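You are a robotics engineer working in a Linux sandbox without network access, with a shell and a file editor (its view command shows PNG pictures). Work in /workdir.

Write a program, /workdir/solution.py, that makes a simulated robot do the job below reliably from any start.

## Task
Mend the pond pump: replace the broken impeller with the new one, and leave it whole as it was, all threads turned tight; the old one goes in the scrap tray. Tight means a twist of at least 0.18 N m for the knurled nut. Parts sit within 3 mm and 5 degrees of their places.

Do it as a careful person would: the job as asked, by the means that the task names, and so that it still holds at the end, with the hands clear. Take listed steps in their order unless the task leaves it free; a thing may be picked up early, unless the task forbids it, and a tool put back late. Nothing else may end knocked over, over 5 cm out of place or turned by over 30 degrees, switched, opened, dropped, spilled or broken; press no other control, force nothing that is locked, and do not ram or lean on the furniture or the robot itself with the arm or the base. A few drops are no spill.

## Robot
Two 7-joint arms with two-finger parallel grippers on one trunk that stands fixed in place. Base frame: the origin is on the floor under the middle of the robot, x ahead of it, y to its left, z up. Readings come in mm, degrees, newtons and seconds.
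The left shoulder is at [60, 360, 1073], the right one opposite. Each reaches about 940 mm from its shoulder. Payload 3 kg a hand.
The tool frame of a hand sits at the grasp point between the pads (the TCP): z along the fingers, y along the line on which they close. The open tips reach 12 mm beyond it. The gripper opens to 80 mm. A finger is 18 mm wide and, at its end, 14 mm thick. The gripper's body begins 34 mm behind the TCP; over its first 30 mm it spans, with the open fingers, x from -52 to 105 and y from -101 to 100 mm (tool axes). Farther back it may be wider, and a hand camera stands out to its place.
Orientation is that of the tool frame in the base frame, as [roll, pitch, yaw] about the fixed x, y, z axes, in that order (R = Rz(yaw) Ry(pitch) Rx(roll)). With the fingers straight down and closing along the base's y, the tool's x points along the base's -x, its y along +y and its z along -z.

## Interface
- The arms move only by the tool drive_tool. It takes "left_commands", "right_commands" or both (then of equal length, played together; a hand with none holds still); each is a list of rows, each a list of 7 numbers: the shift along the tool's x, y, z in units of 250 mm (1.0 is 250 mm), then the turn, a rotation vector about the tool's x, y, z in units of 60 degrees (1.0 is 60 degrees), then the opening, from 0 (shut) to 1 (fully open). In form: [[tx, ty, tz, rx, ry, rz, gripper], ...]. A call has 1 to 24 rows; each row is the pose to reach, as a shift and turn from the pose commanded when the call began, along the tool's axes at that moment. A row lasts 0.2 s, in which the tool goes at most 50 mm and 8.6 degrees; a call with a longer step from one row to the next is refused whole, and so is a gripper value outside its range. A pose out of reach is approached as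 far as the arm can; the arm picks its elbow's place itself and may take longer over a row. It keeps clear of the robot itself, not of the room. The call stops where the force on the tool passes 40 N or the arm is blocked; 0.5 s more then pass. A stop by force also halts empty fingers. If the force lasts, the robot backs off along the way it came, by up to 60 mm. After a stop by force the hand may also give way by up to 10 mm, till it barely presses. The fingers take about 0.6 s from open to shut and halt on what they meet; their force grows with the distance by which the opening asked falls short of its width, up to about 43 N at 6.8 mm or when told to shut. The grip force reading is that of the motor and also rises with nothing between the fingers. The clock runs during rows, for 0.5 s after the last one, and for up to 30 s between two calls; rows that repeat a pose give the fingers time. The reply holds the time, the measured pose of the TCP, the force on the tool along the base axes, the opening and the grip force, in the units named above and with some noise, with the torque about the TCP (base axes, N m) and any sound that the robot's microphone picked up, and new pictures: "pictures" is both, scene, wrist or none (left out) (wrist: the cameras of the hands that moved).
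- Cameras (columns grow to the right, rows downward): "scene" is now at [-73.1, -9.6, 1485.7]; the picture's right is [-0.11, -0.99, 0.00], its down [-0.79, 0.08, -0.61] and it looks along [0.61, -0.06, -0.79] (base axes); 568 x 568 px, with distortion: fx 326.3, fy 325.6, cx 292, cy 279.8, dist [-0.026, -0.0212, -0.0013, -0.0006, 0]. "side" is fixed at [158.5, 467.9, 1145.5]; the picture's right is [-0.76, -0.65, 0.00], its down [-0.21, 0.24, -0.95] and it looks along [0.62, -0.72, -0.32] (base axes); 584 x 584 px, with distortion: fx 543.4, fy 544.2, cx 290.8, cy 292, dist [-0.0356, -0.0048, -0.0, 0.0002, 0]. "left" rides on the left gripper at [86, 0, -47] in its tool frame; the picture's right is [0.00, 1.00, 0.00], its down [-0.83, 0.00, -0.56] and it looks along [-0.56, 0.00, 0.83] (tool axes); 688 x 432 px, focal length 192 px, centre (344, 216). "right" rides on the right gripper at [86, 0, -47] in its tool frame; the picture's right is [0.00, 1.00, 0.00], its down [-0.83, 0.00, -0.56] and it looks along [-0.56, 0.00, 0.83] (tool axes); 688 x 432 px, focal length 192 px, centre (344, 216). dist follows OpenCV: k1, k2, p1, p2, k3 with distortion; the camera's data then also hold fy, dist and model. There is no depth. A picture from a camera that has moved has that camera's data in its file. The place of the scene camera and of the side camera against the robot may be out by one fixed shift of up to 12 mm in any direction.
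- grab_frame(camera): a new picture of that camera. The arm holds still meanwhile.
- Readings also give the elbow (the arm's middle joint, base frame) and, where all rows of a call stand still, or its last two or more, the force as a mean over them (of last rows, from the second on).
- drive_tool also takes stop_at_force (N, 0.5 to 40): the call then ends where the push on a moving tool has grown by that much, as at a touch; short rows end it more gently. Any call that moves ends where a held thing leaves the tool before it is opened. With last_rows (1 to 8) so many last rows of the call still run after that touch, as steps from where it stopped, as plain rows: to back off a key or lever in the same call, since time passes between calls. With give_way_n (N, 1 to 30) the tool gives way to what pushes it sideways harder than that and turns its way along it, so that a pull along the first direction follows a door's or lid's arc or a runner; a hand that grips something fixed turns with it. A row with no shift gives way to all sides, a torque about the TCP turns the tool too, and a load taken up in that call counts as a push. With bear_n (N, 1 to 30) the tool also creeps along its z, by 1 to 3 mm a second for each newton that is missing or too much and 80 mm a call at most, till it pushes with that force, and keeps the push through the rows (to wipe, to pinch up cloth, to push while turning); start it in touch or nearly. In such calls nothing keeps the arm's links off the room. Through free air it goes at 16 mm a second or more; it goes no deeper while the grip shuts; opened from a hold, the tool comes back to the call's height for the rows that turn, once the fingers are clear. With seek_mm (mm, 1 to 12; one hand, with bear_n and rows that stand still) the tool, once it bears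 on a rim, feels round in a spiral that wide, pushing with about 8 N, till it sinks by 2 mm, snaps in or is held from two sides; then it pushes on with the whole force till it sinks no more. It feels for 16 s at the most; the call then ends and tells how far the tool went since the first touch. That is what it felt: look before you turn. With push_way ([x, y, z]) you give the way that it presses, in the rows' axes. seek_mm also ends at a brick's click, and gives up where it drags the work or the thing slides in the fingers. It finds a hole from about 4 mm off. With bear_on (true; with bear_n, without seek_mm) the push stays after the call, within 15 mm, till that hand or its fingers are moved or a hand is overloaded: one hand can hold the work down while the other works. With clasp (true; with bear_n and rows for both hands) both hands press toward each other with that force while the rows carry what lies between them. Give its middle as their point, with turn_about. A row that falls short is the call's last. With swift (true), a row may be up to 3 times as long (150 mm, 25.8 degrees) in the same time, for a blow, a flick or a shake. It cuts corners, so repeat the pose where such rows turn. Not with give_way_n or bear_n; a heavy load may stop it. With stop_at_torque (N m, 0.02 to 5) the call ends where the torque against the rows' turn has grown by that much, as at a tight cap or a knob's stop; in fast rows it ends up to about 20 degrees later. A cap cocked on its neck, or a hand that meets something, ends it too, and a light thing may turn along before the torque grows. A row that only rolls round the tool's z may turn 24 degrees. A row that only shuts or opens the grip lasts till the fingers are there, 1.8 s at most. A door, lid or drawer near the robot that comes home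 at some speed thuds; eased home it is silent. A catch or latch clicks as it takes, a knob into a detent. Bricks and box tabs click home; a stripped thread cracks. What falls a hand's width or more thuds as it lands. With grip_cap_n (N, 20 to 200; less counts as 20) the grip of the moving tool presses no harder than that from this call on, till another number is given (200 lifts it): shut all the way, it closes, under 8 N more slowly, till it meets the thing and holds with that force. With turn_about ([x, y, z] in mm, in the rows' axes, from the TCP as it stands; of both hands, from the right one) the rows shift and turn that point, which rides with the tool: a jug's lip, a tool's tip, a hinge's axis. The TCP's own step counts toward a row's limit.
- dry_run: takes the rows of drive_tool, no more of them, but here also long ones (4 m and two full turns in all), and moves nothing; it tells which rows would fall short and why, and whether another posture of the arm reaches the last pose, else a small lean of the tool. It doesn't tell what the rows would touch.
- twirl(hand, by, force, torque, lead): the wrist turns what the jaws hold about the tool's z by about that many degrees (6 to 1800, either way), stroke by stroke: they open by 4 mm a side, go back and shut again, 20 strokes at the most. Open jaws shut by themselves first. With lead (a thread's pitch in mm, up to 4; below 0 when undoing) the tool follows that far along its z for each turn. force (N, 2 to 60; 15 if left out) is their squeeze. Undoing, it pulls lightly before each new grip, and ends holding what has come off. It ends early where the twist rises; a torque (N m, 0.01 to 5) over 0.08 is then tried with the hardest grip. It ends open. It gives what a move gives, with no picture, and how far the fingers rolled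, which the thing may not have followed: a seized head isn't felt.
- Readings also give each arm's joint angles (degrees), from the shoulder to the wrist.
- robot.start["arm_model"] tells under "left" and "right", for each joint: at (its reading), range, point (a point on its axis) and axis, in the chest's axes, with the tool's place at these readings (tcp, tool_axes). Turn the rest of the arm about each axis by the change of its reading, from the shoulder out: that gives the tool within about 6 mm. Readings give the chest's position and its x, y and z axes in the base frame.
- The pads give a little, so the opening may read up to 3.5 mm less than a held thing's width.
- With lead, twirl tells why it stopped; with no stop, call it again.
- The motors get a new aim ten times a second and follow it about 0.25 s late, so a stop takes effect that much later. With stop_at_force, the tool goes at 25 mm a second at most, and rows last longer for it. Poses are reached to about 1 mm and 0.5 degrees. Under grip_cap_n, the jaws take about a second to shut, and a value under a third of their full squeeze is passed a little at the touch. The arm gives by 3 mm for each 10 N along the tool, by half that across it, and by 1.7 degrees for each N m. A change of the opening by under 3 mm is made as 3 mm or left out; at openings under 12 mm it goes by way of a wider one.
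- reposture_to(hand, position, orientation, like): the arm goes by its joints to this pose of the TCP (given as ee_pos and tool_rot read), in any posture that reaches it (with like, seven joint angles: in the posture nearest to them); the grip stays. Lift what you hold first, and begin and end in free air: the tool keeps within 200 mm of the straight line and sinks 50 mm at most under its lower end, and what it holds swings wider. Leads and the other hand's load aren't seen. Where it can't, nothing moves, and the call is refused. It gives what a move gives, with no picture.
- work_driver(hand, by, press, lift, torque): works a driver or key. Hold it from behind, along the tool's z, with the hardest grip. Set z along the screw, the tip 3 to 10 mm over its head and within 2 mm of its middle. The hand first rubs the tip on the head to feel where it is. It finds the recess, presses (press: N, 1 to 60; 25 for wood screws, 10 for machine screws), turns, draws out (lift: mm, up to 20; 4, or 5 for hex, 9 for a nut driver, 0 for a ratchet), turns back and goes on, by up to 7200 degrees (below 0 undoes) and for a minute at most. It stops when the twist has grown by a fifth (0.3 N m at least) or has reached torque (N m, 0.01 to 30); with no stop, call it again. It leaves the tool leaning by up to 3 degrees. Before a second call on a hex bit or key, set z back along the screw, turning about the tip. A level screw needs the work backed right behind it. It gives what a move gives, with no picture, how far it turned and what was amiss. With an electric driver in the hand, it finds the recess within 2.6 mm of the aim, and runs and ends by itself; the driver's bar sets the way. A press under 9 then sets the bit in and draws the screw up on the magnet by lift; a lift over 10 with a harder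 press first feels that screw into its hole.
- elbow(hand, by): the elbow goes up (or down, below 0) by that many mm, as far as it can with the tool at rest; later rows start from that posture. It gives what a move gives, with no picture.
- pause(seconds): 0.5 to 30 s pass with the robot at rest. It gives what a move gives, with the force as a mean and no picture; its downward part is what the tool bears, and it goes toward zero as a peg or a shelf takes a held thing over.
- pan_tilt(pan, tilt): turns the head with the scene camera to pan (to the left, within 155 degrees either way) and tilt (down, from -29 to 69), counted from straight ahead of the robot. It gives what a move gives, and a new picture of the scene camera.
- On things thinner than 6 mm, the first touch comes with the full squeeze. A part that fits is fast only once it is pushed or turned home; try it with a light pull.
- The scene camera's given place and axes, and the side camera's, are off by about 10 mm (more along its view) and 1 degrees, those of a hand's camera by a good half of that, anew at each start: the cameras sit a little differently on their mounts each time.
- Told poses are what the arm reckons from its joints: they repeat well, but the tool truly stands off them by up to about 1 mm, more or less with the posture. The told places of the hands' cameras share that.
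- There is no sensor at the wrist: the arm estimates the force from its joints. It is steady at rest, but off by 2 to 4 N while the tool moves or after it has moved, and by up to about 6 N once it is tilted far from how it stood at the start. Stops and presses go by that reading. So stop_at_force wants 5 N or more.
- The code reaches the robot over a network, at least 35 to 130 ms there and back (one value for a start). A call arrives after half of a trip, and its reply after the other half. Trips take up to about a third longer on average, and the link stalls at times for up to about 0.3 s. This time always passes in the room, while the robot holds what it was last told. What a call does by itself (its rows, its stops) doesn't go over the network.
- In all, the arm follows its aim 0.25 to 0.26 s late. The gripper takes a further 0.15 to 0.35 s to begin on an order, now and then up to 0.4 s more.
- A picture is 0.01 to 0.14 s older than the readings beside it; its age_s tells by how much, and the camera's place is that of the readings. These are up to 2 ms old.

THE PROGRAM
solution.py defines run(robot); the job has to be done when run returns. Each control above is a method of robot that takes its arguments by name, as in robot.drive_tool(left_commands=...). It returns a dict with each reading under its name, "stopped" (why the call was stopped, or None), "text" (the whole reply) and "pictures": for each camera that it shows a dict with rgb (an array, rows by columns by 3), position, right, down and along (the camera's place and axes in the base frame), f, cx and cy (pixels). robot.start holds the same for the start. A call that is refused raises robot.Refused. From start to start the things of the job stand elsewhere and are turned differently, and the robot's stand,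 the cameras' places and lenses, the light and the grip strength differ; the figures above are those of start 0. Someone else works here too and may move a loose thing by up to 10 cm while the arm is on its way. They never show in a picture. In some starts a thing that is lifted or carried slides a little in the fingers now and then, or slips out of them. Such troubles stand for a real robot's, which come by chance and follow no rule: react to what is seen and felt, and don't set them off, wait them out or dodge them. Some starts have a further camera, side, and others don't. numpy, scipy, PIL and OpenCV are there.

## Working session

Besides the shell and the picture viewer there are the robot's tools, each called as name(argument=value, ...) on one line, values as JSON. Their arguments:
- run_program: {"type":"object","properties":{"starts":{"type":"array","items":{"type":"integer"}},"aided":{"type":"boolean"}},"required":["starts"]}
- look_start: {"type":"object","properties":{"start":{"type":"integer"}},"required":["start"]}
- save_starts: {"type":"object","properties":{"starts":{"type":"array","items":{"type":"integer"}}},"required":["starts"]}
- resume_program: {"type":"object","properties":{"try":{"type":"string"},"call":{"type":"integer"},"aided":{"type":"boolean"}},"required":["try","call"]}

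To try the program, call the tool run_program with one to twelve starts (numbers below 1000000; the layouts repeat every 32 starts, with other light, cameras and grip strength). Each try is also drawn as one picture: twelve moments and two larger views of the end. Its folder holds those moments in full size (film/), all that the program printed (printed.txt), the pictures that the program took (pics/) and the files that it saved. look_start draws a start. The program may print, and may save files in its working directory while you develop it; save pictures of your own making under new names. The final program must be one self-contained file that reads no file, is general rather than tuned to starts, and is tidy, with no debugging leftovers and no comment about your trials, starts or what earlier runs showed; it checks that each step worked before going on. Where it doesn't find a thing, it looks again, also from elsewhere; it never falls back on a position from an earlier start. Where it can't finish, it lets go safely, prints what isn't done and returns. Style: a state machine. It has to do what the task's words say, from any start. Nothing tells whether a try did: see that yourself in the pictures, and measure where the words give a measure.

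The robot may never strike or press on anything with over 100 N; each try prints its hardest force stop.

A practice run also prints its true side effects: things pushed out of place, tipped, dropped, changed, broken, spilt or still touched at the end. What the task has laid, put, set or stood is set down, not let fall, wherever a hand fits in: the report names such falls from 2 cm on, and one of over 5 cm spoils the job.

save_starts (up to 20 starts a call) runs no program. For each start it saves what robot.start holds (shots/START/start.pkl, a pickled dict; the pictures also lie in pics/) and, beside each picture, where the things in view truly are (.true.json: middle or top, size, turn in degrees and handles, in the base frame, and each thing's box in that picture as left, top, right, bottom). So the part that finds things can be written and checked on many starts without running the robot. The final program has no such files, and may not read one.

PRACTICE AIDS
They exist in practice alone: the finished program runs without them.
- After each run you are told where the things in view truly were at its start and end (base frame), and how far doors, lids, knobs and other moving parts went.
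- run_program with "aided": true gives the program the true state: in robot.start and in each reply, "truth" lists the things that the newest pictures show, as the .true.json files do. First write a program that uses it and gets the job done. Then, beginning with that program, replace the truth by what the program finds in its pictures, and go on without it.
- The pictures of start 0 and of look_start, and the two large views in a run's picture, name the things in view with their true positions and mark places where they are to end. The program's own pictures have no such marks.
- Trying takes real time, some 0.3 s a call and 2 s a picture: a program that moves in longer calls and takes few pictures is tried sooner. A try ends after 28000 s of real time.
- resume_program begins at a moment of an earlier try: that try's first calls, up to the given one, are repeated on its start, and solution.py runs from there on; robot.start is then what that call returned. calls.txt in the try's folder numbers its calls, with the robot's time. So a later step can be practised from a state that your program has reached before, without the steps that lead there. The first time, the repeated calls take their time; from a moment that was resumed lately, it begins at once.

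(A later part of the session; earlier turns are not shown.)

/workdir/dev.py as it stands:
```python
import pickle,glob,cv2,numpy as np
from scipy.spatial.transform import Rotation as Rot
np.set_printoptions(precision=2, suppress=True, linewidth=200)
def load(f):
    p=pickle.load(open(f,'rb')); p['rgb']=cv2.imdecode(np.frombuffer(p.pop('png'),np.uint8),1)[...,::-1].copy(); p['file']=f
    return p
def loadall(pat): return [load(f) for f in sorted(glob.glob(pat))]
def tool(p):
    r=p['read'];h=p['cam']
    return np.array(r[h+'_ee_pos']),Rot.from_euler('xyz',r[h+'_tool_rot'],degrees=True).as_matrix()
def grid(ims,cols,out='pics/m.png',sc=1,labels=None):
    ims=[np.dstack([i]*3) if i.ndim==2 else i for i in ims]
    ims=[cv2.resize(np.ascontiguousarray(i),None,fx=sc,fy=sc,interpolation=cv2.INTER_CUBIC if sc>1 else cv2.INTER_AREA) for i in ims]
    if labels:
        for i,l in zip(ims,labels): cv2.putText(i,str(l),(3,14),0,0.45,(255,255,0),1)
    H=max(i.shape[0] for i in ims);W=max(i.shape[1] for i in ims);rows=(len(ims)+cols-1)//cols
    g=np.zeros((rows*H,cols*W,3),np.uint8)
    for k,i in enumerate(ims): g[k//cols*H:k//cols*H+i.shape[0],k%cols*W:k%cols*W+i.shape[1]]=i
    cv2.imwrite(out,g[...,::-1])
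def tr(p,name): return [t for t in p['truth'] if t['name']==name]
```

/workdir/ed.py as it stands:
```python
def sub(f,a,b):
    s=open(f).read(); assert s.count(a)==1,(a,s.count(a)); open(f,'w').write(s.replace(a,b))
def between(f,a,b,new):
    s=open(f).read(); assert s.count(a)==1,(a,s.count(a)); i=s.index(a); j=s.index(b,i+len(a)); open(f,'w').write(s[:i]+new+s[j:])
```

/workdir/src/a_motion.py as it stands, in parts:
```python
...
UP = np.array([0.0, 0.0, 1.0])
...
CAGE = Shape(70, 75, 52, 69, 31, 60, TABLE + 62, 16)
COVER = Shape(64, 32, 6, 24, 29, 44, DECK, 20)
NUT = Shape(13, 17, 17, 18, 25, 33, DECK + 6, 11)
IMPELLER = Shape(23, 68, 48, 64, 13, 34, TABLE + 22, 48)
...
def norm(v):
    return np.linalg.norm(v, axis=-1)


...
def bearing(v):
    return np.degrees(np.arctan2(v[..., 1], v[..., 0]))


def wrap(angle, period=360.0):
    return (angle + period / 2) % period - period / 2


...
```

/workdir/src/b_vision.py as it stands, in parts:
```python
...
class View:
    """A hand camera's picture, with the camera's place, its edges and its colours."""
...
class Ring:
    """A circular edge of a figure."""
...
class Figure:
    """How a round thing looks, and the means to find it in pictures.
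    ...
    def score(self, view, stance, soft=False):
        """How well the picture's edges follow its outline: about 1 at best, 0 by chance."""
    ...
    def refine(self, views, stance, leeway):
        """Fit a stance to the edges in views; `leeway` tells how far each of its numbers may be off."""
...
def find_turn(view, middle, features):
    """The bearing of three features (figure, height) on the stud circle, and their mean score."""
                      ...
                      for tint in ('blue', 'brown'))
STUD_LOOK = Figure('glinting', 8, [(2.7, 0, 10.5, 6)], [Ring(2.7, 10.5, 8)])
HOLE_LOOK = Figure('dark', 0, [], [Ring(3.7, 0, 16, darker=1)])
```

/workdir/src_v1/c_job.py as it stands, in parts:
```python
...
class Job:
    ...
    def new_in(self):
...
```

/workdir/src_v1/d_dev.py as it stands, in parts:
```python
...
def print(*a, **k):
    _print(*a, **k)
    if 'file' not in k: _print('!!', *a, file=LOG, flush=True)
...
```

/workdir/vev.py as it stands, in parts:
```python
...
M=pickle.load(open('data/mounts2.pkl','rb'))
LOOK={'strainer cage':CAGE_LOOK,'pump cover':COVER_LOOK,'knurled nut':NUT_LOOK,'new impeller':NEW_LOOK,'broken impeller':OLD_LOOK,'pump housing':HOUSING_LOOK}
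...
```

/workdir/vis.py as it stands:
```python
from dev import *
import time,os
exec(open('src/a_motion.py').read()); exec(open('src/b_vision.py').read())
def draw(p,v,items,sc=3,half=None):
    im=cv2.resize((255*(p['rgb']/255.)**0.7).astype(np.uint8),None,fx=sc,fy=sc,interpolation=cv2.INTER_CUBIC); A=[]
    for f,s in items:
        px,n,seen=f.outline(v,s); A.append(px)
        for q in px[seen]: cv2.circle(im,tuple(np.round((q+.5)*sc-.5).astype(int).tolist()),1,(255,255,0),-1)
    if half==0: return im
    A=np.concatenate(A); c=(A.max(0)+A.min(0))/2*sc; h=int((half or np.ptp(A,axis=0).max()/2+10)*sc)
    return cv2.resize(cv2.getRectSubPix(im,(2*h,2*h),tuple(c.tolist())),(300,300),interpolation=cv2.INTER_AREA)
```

View /workdir/pics/m.png

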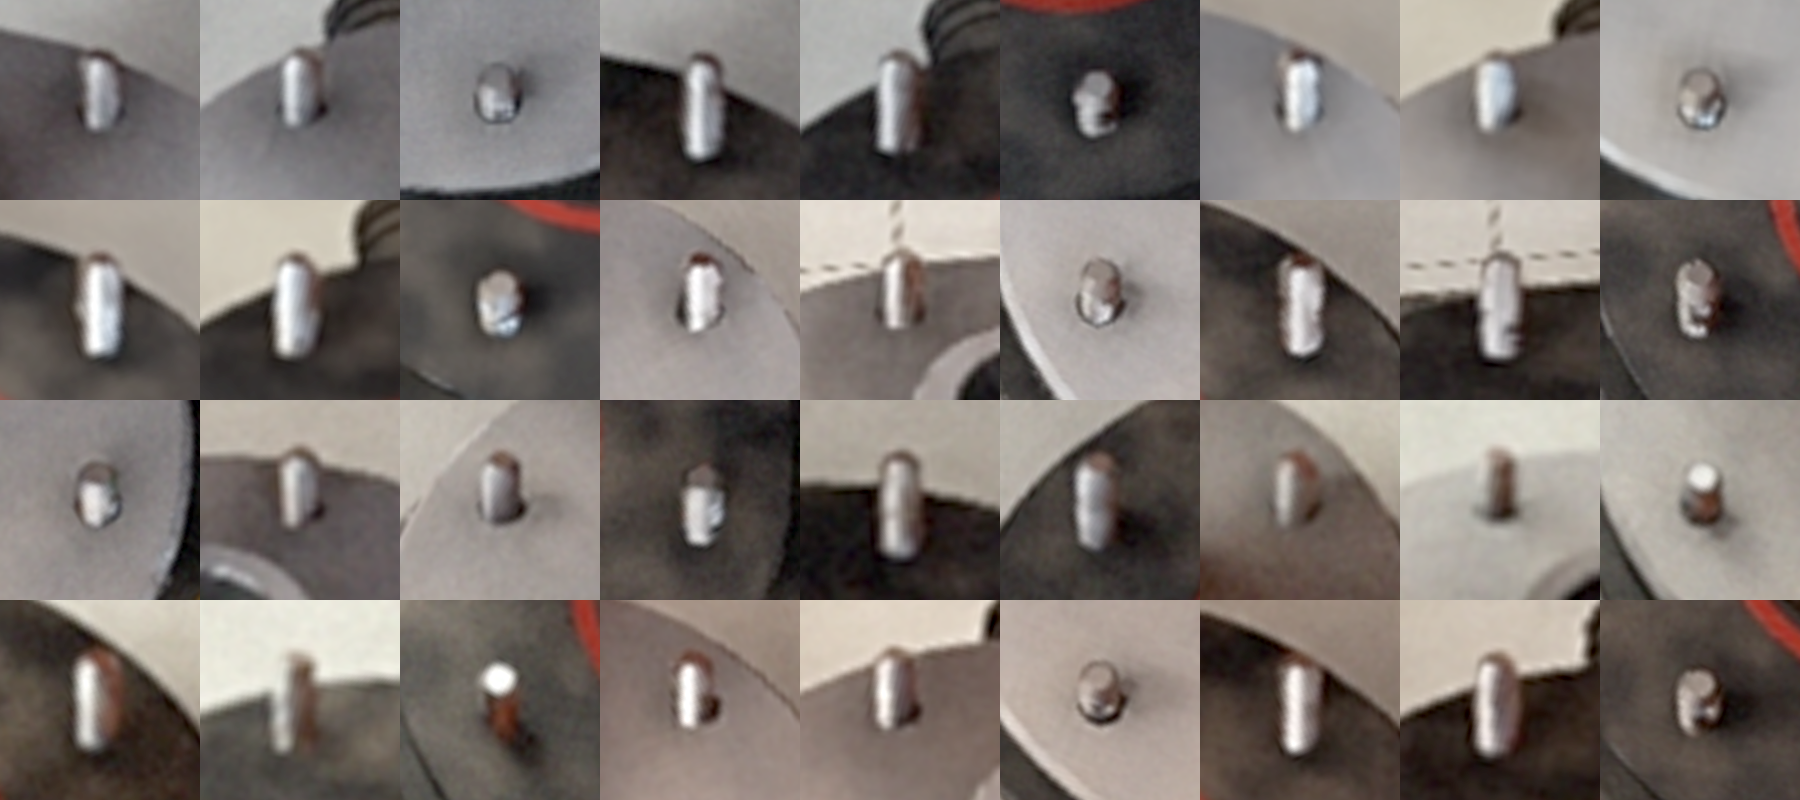

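```bash
cd /workdir && cat > t5.py <<'E'
from vis import *
C=[(View(load(f),m),s,y,k) for f,m,s,y,k,N in pickle.load(open('data/pumpviews.pkl','rb')) if not any(N)]
for v,*_ in C: del v.rgb,v.down,v.right,v.soft_edges
def ev(name,fig):
    out=[]
    for key in ('pump cover on','pump housing'):
        E=[]
        for v,s,y,k in C:
            if k==key: a,sc=find_turn(v,s[:2],[(fig,816)]*3); E.append(wrap(a-y,120))
        E=np.array(E); g=E[abs(E)<3]; out.append('out %d mean %.2f sd %.2f max %.1f'%((abs(E)>=3).sum(),g.mean(),g.std(),abs(g).max()))
    print(name,*out,sep=' | ')
for rf in (2.7,3.0,3.3):
  for nf in (2,6):
    for rt in (2.5,3.0):
      for nb in (0,12):
        ev((rf,nf,rt,nb),Figure('',8,[(rf,0,10.4,nf)],[Ring(rt,11 if rt<2.9 else 10.5,12),Ring(3.5,0,nb)]))
E
python3 t5.py
cat > t6.py <<'E'
from vev import *
R=collections.defaultdict(list)
for f in sorted(glob.glob('data/014*/v*_on.pkl')+glob.glob('data/014*/v*new_in.pkl')):
    p=load(f); d=os.path.dirname(f)
    if not p['held']: continue
    pos,A=tool(p); T=[t for t in tr(p,p['held']) if norm(t['centre'][:2]-pos[:2])<15]
    if not T: continue
    t=T[0]; v=View(p,M[d,p['cam']]); v.last_row=370; F=LOOK[p['held']]; sh={'s':CAGE,'p':COVER,'k':NUT,'n':IMPELLER}[p['held'][0]]
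    yaw=bearing(-A[:2,0]); c=np.r_[pos-sh.grip*UP,yaw,0]
    s=F.refine([v],c,(2,2,0,0,0)); s2=F.refine([v],c,(2,2,2,0,3))
    print(p['held'][:5],d[9:],'true',((t['centre'][:2]-pos[:2])@A[:2,:2]).round(1),round(t['foot_top_z'][0]-c[2],1),t['tilt'],'fit',((s-c)[:2]@A[:2,:2]).round(1),'%.2f'%F.score(v,s),'free',((s2-c)[:2]@A[:2,:2]).round(1),(s2-c)[[2,4]].round(1),
      '%.2f %.2f'%(lambda a,b:(wrap(a-t['yaw'],120),b))(*find_turn(v,s[:2],[(HOLE_LOOK,s[2]+6)]*3)) if sh is COVER else '')
E
python3 t6.py | sort
```

```text
(2.7, 2, 2.5, 0) | out 7 mean -0.44 sd 0.65 max 2.8 | out 1 mean -0.21 sd 0.40 max 1.2
(2.7, 2, 2.5, 12) | out 0 mean -0.21 sd 0.46 max 1.2 | out 0 mean -0.11 sd 0.50 max 1.5
(2.7, 2, 3.0, 0) | out 9 mean -0.29 sd 0.74 max 2.2 | out 1 mean -0.40 sd 0.84 max 2.5
(2.7, 2, 3.0, 12) | out 2 mean -0.19 sd 0.42 max 1.2 | out 0 mean -0.12 sd 0.57 max 1.8
(2.7, 6, 2.5, 0) | out 3 mean -0.44 sd 0.54 max 2.0 | out 0 mean -0.12 sd 0.47 max 1.5
(2.7, 6, 2.5, 12) | out 0 mean -0.26 sd 0.43 max 1.2 | out 0 mean -0.13 sd 0.49 max 1.5
(2.7, 6, 3.0, 0) | out 2 mean -0.37 sd 0.66 max 2.0 | out 0 mean -0.31 sd 0.75 max 2.5
(2.7, 6, 3.0, 12) | out 1 mean -0.22 sd 0.44 max 1.5 | out 0 mean -0.17 sd 0.59 max 1.8
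(3.0, 2, 2.5, 0) | out 9 mean -0.22 sd 0.49 max 1.2 | out 1 mean -0.19 sd 0.37 max 1.0
(3.0, 2, 2.5, 12) | out 1 mean -0.22 sd 0.48 max 1.2 | out 0 mean -0.12 sd 0.45 max 1.0
(3.0, 2, 3.0, 0) | out 15 mean -0.15 sd 0.84 max 2.8 | out 2 mean -0.26 sd 0.54 max 1.5
(3.0, 2, 3.0, 12) | out 2 mean -0.22 sd 0.43 max 1.2 | out 0 mean -0.11 sd 0.48 max 1.5
(3.0, 6, 2.5, 0) | out 2 mean -0.38 sd 0.65 max 2.2 | out 0 mean -0.11 sd 0.37 max 1.0
(3.0, 6, 2.5, 12) | out 1 mean -0.24 sd 0.47 max 1.2 | out 0 mean -0.10 sd 0.39 max 0.8
(3.0, 6, 3.0, 0) | out 3 mean -0.34 sd 0.65 max 2.2 | out 0 mean -0.18 sd 0.40 max 1.2
(3.0, 6, 3.0, 12) | out 1 mean -0.19 sd 0.44 max 1.2 | out 0 mean -0.14 sd 0.40 max 1.0
(3.3, 2, 2.5, 0) | out 8 mean -0.23 sd 0.75 max 2.8 | out 2 mean -0.17 sd 0.44 max 1.2
(3.3, 2, 2.5, 12) | out 1 mean -0.22 sd 0.50 max 1.2 | out 0 mean -0.13 sd 0.47 max 1.2
(3.3, 2, 3.0, 0) | out 17 mean -0.23 sd 0.64 max 2.5 | out 2 mean -0.20 sd 0.52 max 1.5
(3.3, 2, 3.0, 12) | out 2 mean -0.17 sd 0.43 max 1.2 | out 0 mean -0.12 sd 0.48 max 1.5
(3.3, 6, 2.5, 0) | out 2 mean -0.22 sd 0.71 max 2.0 | out 0 mean -0.10 sd 0.40 max 1.0
(3.3, 6, 2.5, 12) | out 1 mean -0.20 sd 0.52 max 1.2 | out 0 mean -0.11 sd 0.42 max 1.0
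(3.3, 6, 3.0, 0) | out 7 mean -0.27 sd 0.66 max 2.0 | out 0 mean -0.13 sd 0.46 max 1.2
(3.3, 6, 3.0, 12) | out 1 mean -0.18 sd 0.50 max 1.2 | out 0 mean -0.11 sd 0.46 max 1.2
knurl start1 true [-0.4  0. ] -0.1 1 fit [-1.8  0.9] 0.56 free [-1.  0.] [ 0.5 -1.2] 
knurl start1 true [-0.6  0.2] 0.3 1 fit [-0.9 -0.1] 0.58 free [-1.1 -0.2] [ 0.  -1.4] 
knurl start1 true [-1.1 -0.2] 0.7 1 fit [-2.1  0.5] 0.58 free [0.6 0.4] [ 1.7 -0.9] 
knurl start13 true [-0.9 -0.1] 0.2 0 fit [-1.8  0.4] 0.55 free [-0.5  0.4] [ 0.9 -0.8] 
knurl start13 true [0.8 0. ] 0.1 0 fit [-0.8  0.2] 0.61 free [-0.7  0.2] [ 0.3 -1.6] 
knurl start13 true [1.1 0.2] 0.3 0 fit [-1.2  0.2] 0.60 free [-1.7  0.3] [ 0.  -1.9] 
knurl start26 true [0.1 0.6] -1.0 0 fit [0.5 0.5] 0.59 free [-1.5  0.4] [-0.8 -2.5] 
knurl start26 true [0.7 0.2] 0.0 0 fit [ 0.7 -0. ] 0.66 free [-0.8 -0.1] [-0.5 -2.2] 
knurl start4 true [-0.9 -0.2] 0.5 0 fit [-1.6  0.8] 0.61 free [-0.2  0.6] [ 0.9 -1.3] 
knurl start4 true [-1.3  0.1] 0.3 0 fit [-1.5  1.2] 0.52 free [-1.1  1.2] [ 0.5 -1.6] 
knurl start4 true [1.  0.4] -0.9 0 fit [1.8 0.2] 0.63 free [-0.1 -0.1] [-0.9 -1.4] 
knurl start7 true [ 0.5 -0.1] -0.1 0 fit [0.1 0.4] 0.58 free [-1.5  0.5] [-1.2  3. ] 
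knurl start7 true [ 1.1 -0.3] -1.1 0 fit [1.2 0.3] 0.50 free [-0.9  0.4] [-2.   4.9] 
knurl start7 true [-0.4 -0.4] -0.9 0 fit [-1.1  0.7] 0.52 free [-1.9  0.1] [-0.9  3. ] 
knurl start9 true [ 0.5 -0.8] -0.5 2 fit [-1.   0.1] 0.49 free [0.4 0.5] [ 1.2 -0.8] 
knurl start9 true [ 1.  -0.1] 0.0 0 fit [-0.9  0.2] 0.66 free [-0.6  0.1] [ 0.5 -1.4] 
knurl start9 true [-0.3 -0.5] -0.4 0 fit [-0.3  0.3] 0.55 free [0.3 0.2] [ 0.9 -1.5] 
new i start1 true [ 1.2 -0.2] -0.3 0 fit [1.6 0.2] 0.61 free [1.2 0.2] [ 0.5 -0.9] 
new i start13 true [-0.5  0. ] -0.2 0 fit [0.4 0.6] 0.54 free [-0.5  0.7] [ 0.9 -1.7] 
new i start22 true [-0.8 -0.4] -0.8 0 fit [ 0.7 -0.1] 0.47 free [-0.6 -0.1] [-1.1 -0.3] 
new i start26 true [-0.4  0.4] -0.6 0 fit [0.8 0.4] 0.59 free [-0.3  0.3] [ 0.  -1.1] 
new i start4 true [0.8 0.7] -0.5 0 fit [2.9 0.2] 0.51 free [1.1 0.2] [-0.7 -0.9] 
new i start7 true [-0.3 -0.1] -1.5 1 fit [-0.1 -0.8] 0.34 free [-1.3 -0.6] [-1.2  0.3] 
new i start9 true [-0.5 -0.3] 0.2 1 fit [ 0.4 -0.1] 0.52 free [-0. -0.] [ 0.6 -1. ] 
pump  start1 true [-1.2 -0.4] 0.4 0 fit [-3.  -0.3] 0.69 free [-1.  -0.3] [0.5 0.2] 0.75 0.37
pump  start13 true [-0.1 -0.3] -0.6 0 fit [0.6 0.3] 0.71 free [-1.5  0.2] [-0.7  0. ] 0.75 0.55
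pump  start22 true [-1.1 -0.3] -0.2 1 fit [-2.8  0. ] 0.62 free [-0.4  0.1] [ 1.1 -0.3] -0.25 0.44
pump  start26 true [-0.7  0.4] -0.8 0 fit [-0.7  0.3] 0.67 free [-0.7  0.4] [-0.1 -0.1] -1.25 0.39
pump  start4 true [ 0.5 -0.1] 0.6 0 fit [-0.4 -0.2] 0.66 free [-0.8 -0.2] [-0.4  0.2] -0.50 0.56
pump  start7 true [0.1 0.2] -0.3 0 fit [-1.8  0.4] 0.71 free [-2.2  0.4] [-0.3  0.3] 2.00 0.32
pump  start9 true [ 0.7 -0.7] -0.3 0 fit [-1.4 -0.1] 0.73 free [-1.5 -0.1] [-0.2 -0.2] 0.25 0.21
strai start1 true [0.3 0.5] -0.9 0 fit [ 0.2 -0.3] 0.62 free [-0.1 -0.3] [-0.2 -0.5] 
strai start13 true [-0.2 -0.9] -0.8 0 fit [-0.6 -0.3] 0.58 free [-0.8 -0.1] [-0.4 -0.2] 
strai start4 true [-0.5  0. ] -0.4 0 fit [-0.1 -0.2] 0.55 free [-0.5 -0.2] [ 0.1 -0.7] 
strai start7 true [ 0.5 -0.1] 0.4 0 fit [-2.4  0.5] 0.50 free [-0.6  0.2] [ 0.6 -0.7] 
```

```bash
cd /workdir && python3 - <<'E'
from ed import *
sub('src/b_vision.py',"[(2.7, 0, 10.5, 6)], [Ring(2.7, 10.5, 8)])","[(3, 0, 10.4, 6)], [Ring(2.5, 11, 12), Ring(3.5, 0, 12)])")
E
grep -h -E "\.fit|show_to_pump.travel.look" data/014_start{1,4,9}/log.txt | grep -v nuts_on| sed -E 's/ +/ /g' | cut -c1-150; grep -h -B2 -A3 "left the" data/014_start{0,2,22,26}/log.txt | sed -E 's/ +/ /g' | cut -c1-260
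```

```text
233 418s l new_in.show_to_pump.travel.look [647.1 140.4 901. -20.5 0. ] e [ 0.1 -0.6 0.3 0.2 -0. 0.1] F [ 1.1 0.7 -0.1] T 0.09 g 13.3
234 420s l new_in.fit [647.8 140.2 878. -20.5 0. ] e [ 0.4 -0.2 -0.5 0.2 -0. 0.1] F [-0.2 0. 0.1] T 0.09 g 13.3
235 424s l new_in.fit.feel_down [647.8 140.2 815. -20.5 0. ] e [ 0.2 0.2 11.3 0.2 -0. 0.1] F [-0.3 0.6 1.4] T 0.07 g 13.3 stopped in row 20 (left hand
250 445s l cover_on.show_to_pump.travel.look [646.2 140.4 874. 35. 0. ] e [-0.4 0.2 -0.4 -0.1 -0. 0.1] F [ 0. -0.4 -0.4] T 0.17 g 29.8
251 446s l cover_on.fit [645.9 140.2 858. 35. 0. ] e [ 0. 0.2 -0.2 -0. -0. 0.1] F [-1.1 -0.9 0. ] T 0.07 g 29.8
252 449s l cover_on.fit.feel_down [645.9 140.2 823. 35. 0. ] e [ 0.4 -0.5 10.9 -0.1 0.1 0.1] F [-0.6 1.7 1.5] T 0.09 g 29.8 stopped in row 11 (left ha
233 425s l new_in.show_to_pump.travel.look [764.2 204.1 901. -12.5 0. ] e [ 0.4 -0.9 0.5 -0. 0.2 -0.2] F [ 0.6 -0.8 0.3] T 0.15 g 13.2
234 426s l new_in.fit [764. 204.1 878. -12.5 0. ] e [ 0.4 0.1 0.3 -0. 0.2 -0.2] F [ 0.4 -0.6 0.6] T 0.09 g 13.2
235 431s l new_in.fit.feel_down [764. 204.1 815. -12.5 0. ] e [ 1.1 -0.1 11.7 -0. 0.2 -0.2] F [0.8 1.5 1.8] T 0.11 g 13.2 stopped in row 20 (left hand
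249 451s l cover_on.show_to_pump.travel.look [764.8 205.1 874. 16. 0. ] e [-0.3 0.1 0.4 0. 0.3 -0.2] F [ 2.5 -0.9 -1.7] T 0.08 g 29.8
250 452s l cover_on.fit [764.3 204.9 858. 16. 0. ] e [ 0.6 0.2 0.1 0. 0.3 -0.2] F [ 0.1 0. -1.6] T 0.23 g 29.8
251 455s l cover_on.fit.feel_down [764.3 204.9 823. 16. 0. ] e [ 1. 0.1 10.8 0. 0.3 -0.2] F [-0.4 1.9 0.1] T 0.14 g 29.8 stopped in row 11 (left hand)
254 469s l new_in.show_to_pump.travel.look [740. 137.7 901. -18.1 0. ] e [-0.4 -0.3 0.8 -0.2 0.1 0.1] F [ 0.4 0.9 -1.8] T 0.08 g 13.3
255 471s l new_in.fit [738.8 138. 878. -18.1 0. ] e [ 0.3 -0.2 0.1 -0.2 0.1 0.1] F [ 0.1 0.2 -1.6] T 0.08 g 13.3
256 476s l new_in.fit.feel_down [738.8 138. 815. -18.1 0. ] e [ 0.4 0.3 10.8 -0.2 0.1 0.1] F [ 0.3 -0.1 -1. ] T 0.16 g 13.3 stopped in row 20 (left ha
272 500s l cover_on.show_to_pump.travel.look [739.4 138.1 874. 22. 0. ] e [ 0. -0.2 0.3 -0.1 0.1 0.1] F [-0.8 0.6 -0.1] T 0.07 g 29.9
273 501s l cover_on.fit [739.8 138.2 858. 21. 0. ] e [-0.3 -0.2 0.3 -0.1 0. 0.1] F [-1.3 -1.4 0.6] T 0.07 g 29.9
274 504s l cover_on.fit.feel_down [739.8 138.2 823. 21. 0. ] e [ 0. 0.2 10.7 0.1 0.1 0. ] F [ 0.2 0.4 -1.7] T 0.23 g 29.9 stopped in row 11 (left hand
 = free_spot pump cover [648. -36.]
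177 328s l cover_off.put.travel [749. 156. 864. -18. 0.] e [ 0.2 0.7 0.1 0. 0.1 -0.1] F [-0.3 -1.5 -2.6] T 0.04 g 29.7
178 329s l cover_off.put.travel [648. -36. 864. -18. 0.] e [10.4 20.5 0.9 -0.1 0.2 -0.3] F [-0.5 0.8 0.9] T 0.0 g 0.0 stopped in row 6 (left hand): the held thing left the tool; the commanded pose is now the measured one
!! Trying to take the cover off: the pump cover slipped out of the fingers.
179 332s l free_hand.jaws [658.4 -15.5 864.9 -18.1 0.2] e [ 0.1 0. -0.3 0.1 -0.1 0.2] F [-0.8 -0.3 -1. ] T -0.06 g 8.1
180 333s l free_hand [658.4 -15.5 900. -18.1 0.2] e [-0.5 -0.5 -0.8 0.1 -0.1 0.2] F [-0.7 0.6 -1.4] T 0.05 g 8.1
--
280 488s r nuts_on.pick.close_on.jaws [632. 60. 758. -53.7 0. ] e [ 0. -0.2 -0.3 0.3 -0.1 -0.3] F [ 0.1 -1.1 -1. ] T 0.07 g 25.0
281 488s r nuts_on.pick [632. 60. 773. -53.7 0. ] e [-0.3 -0.5 0.5 0.3 -0.1 -0.4] F [ 1.3 -0.1 -2.3] T -0.12 g 25.0
282 490s r nuts_on.show_to_pump.travel [632. 60. 870. -53.7 0. ] e [-0.3 -1. -0.4 0.3 -0.1 -0.3] F [-1.1 0.6 -1. ] T 0.12 g 0.0 heard: thud stopped in row 3 (right hand): the held thing left the tool; the commanded pose is now the measured one
!! Trying to turn the nuts tight: the knurled nut slipped out of the fingers.
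283 491s r free_hand.jaws [631.7 59. 869.6 -53.4 -0.1] e [0. 0.1 0.1 0. 0. 0. ] F [-1.1 0.6 -1. ] T 0.1 g 7.9 heard: thud, thud
284 492s r free_hand [631.7 59. 900. -53.4 -0.1] e [-0.3 -0.3 -0.1 0. 0. 0. ] F [-0.5 0.8 -1.3] T -0.13 g 7.9
```

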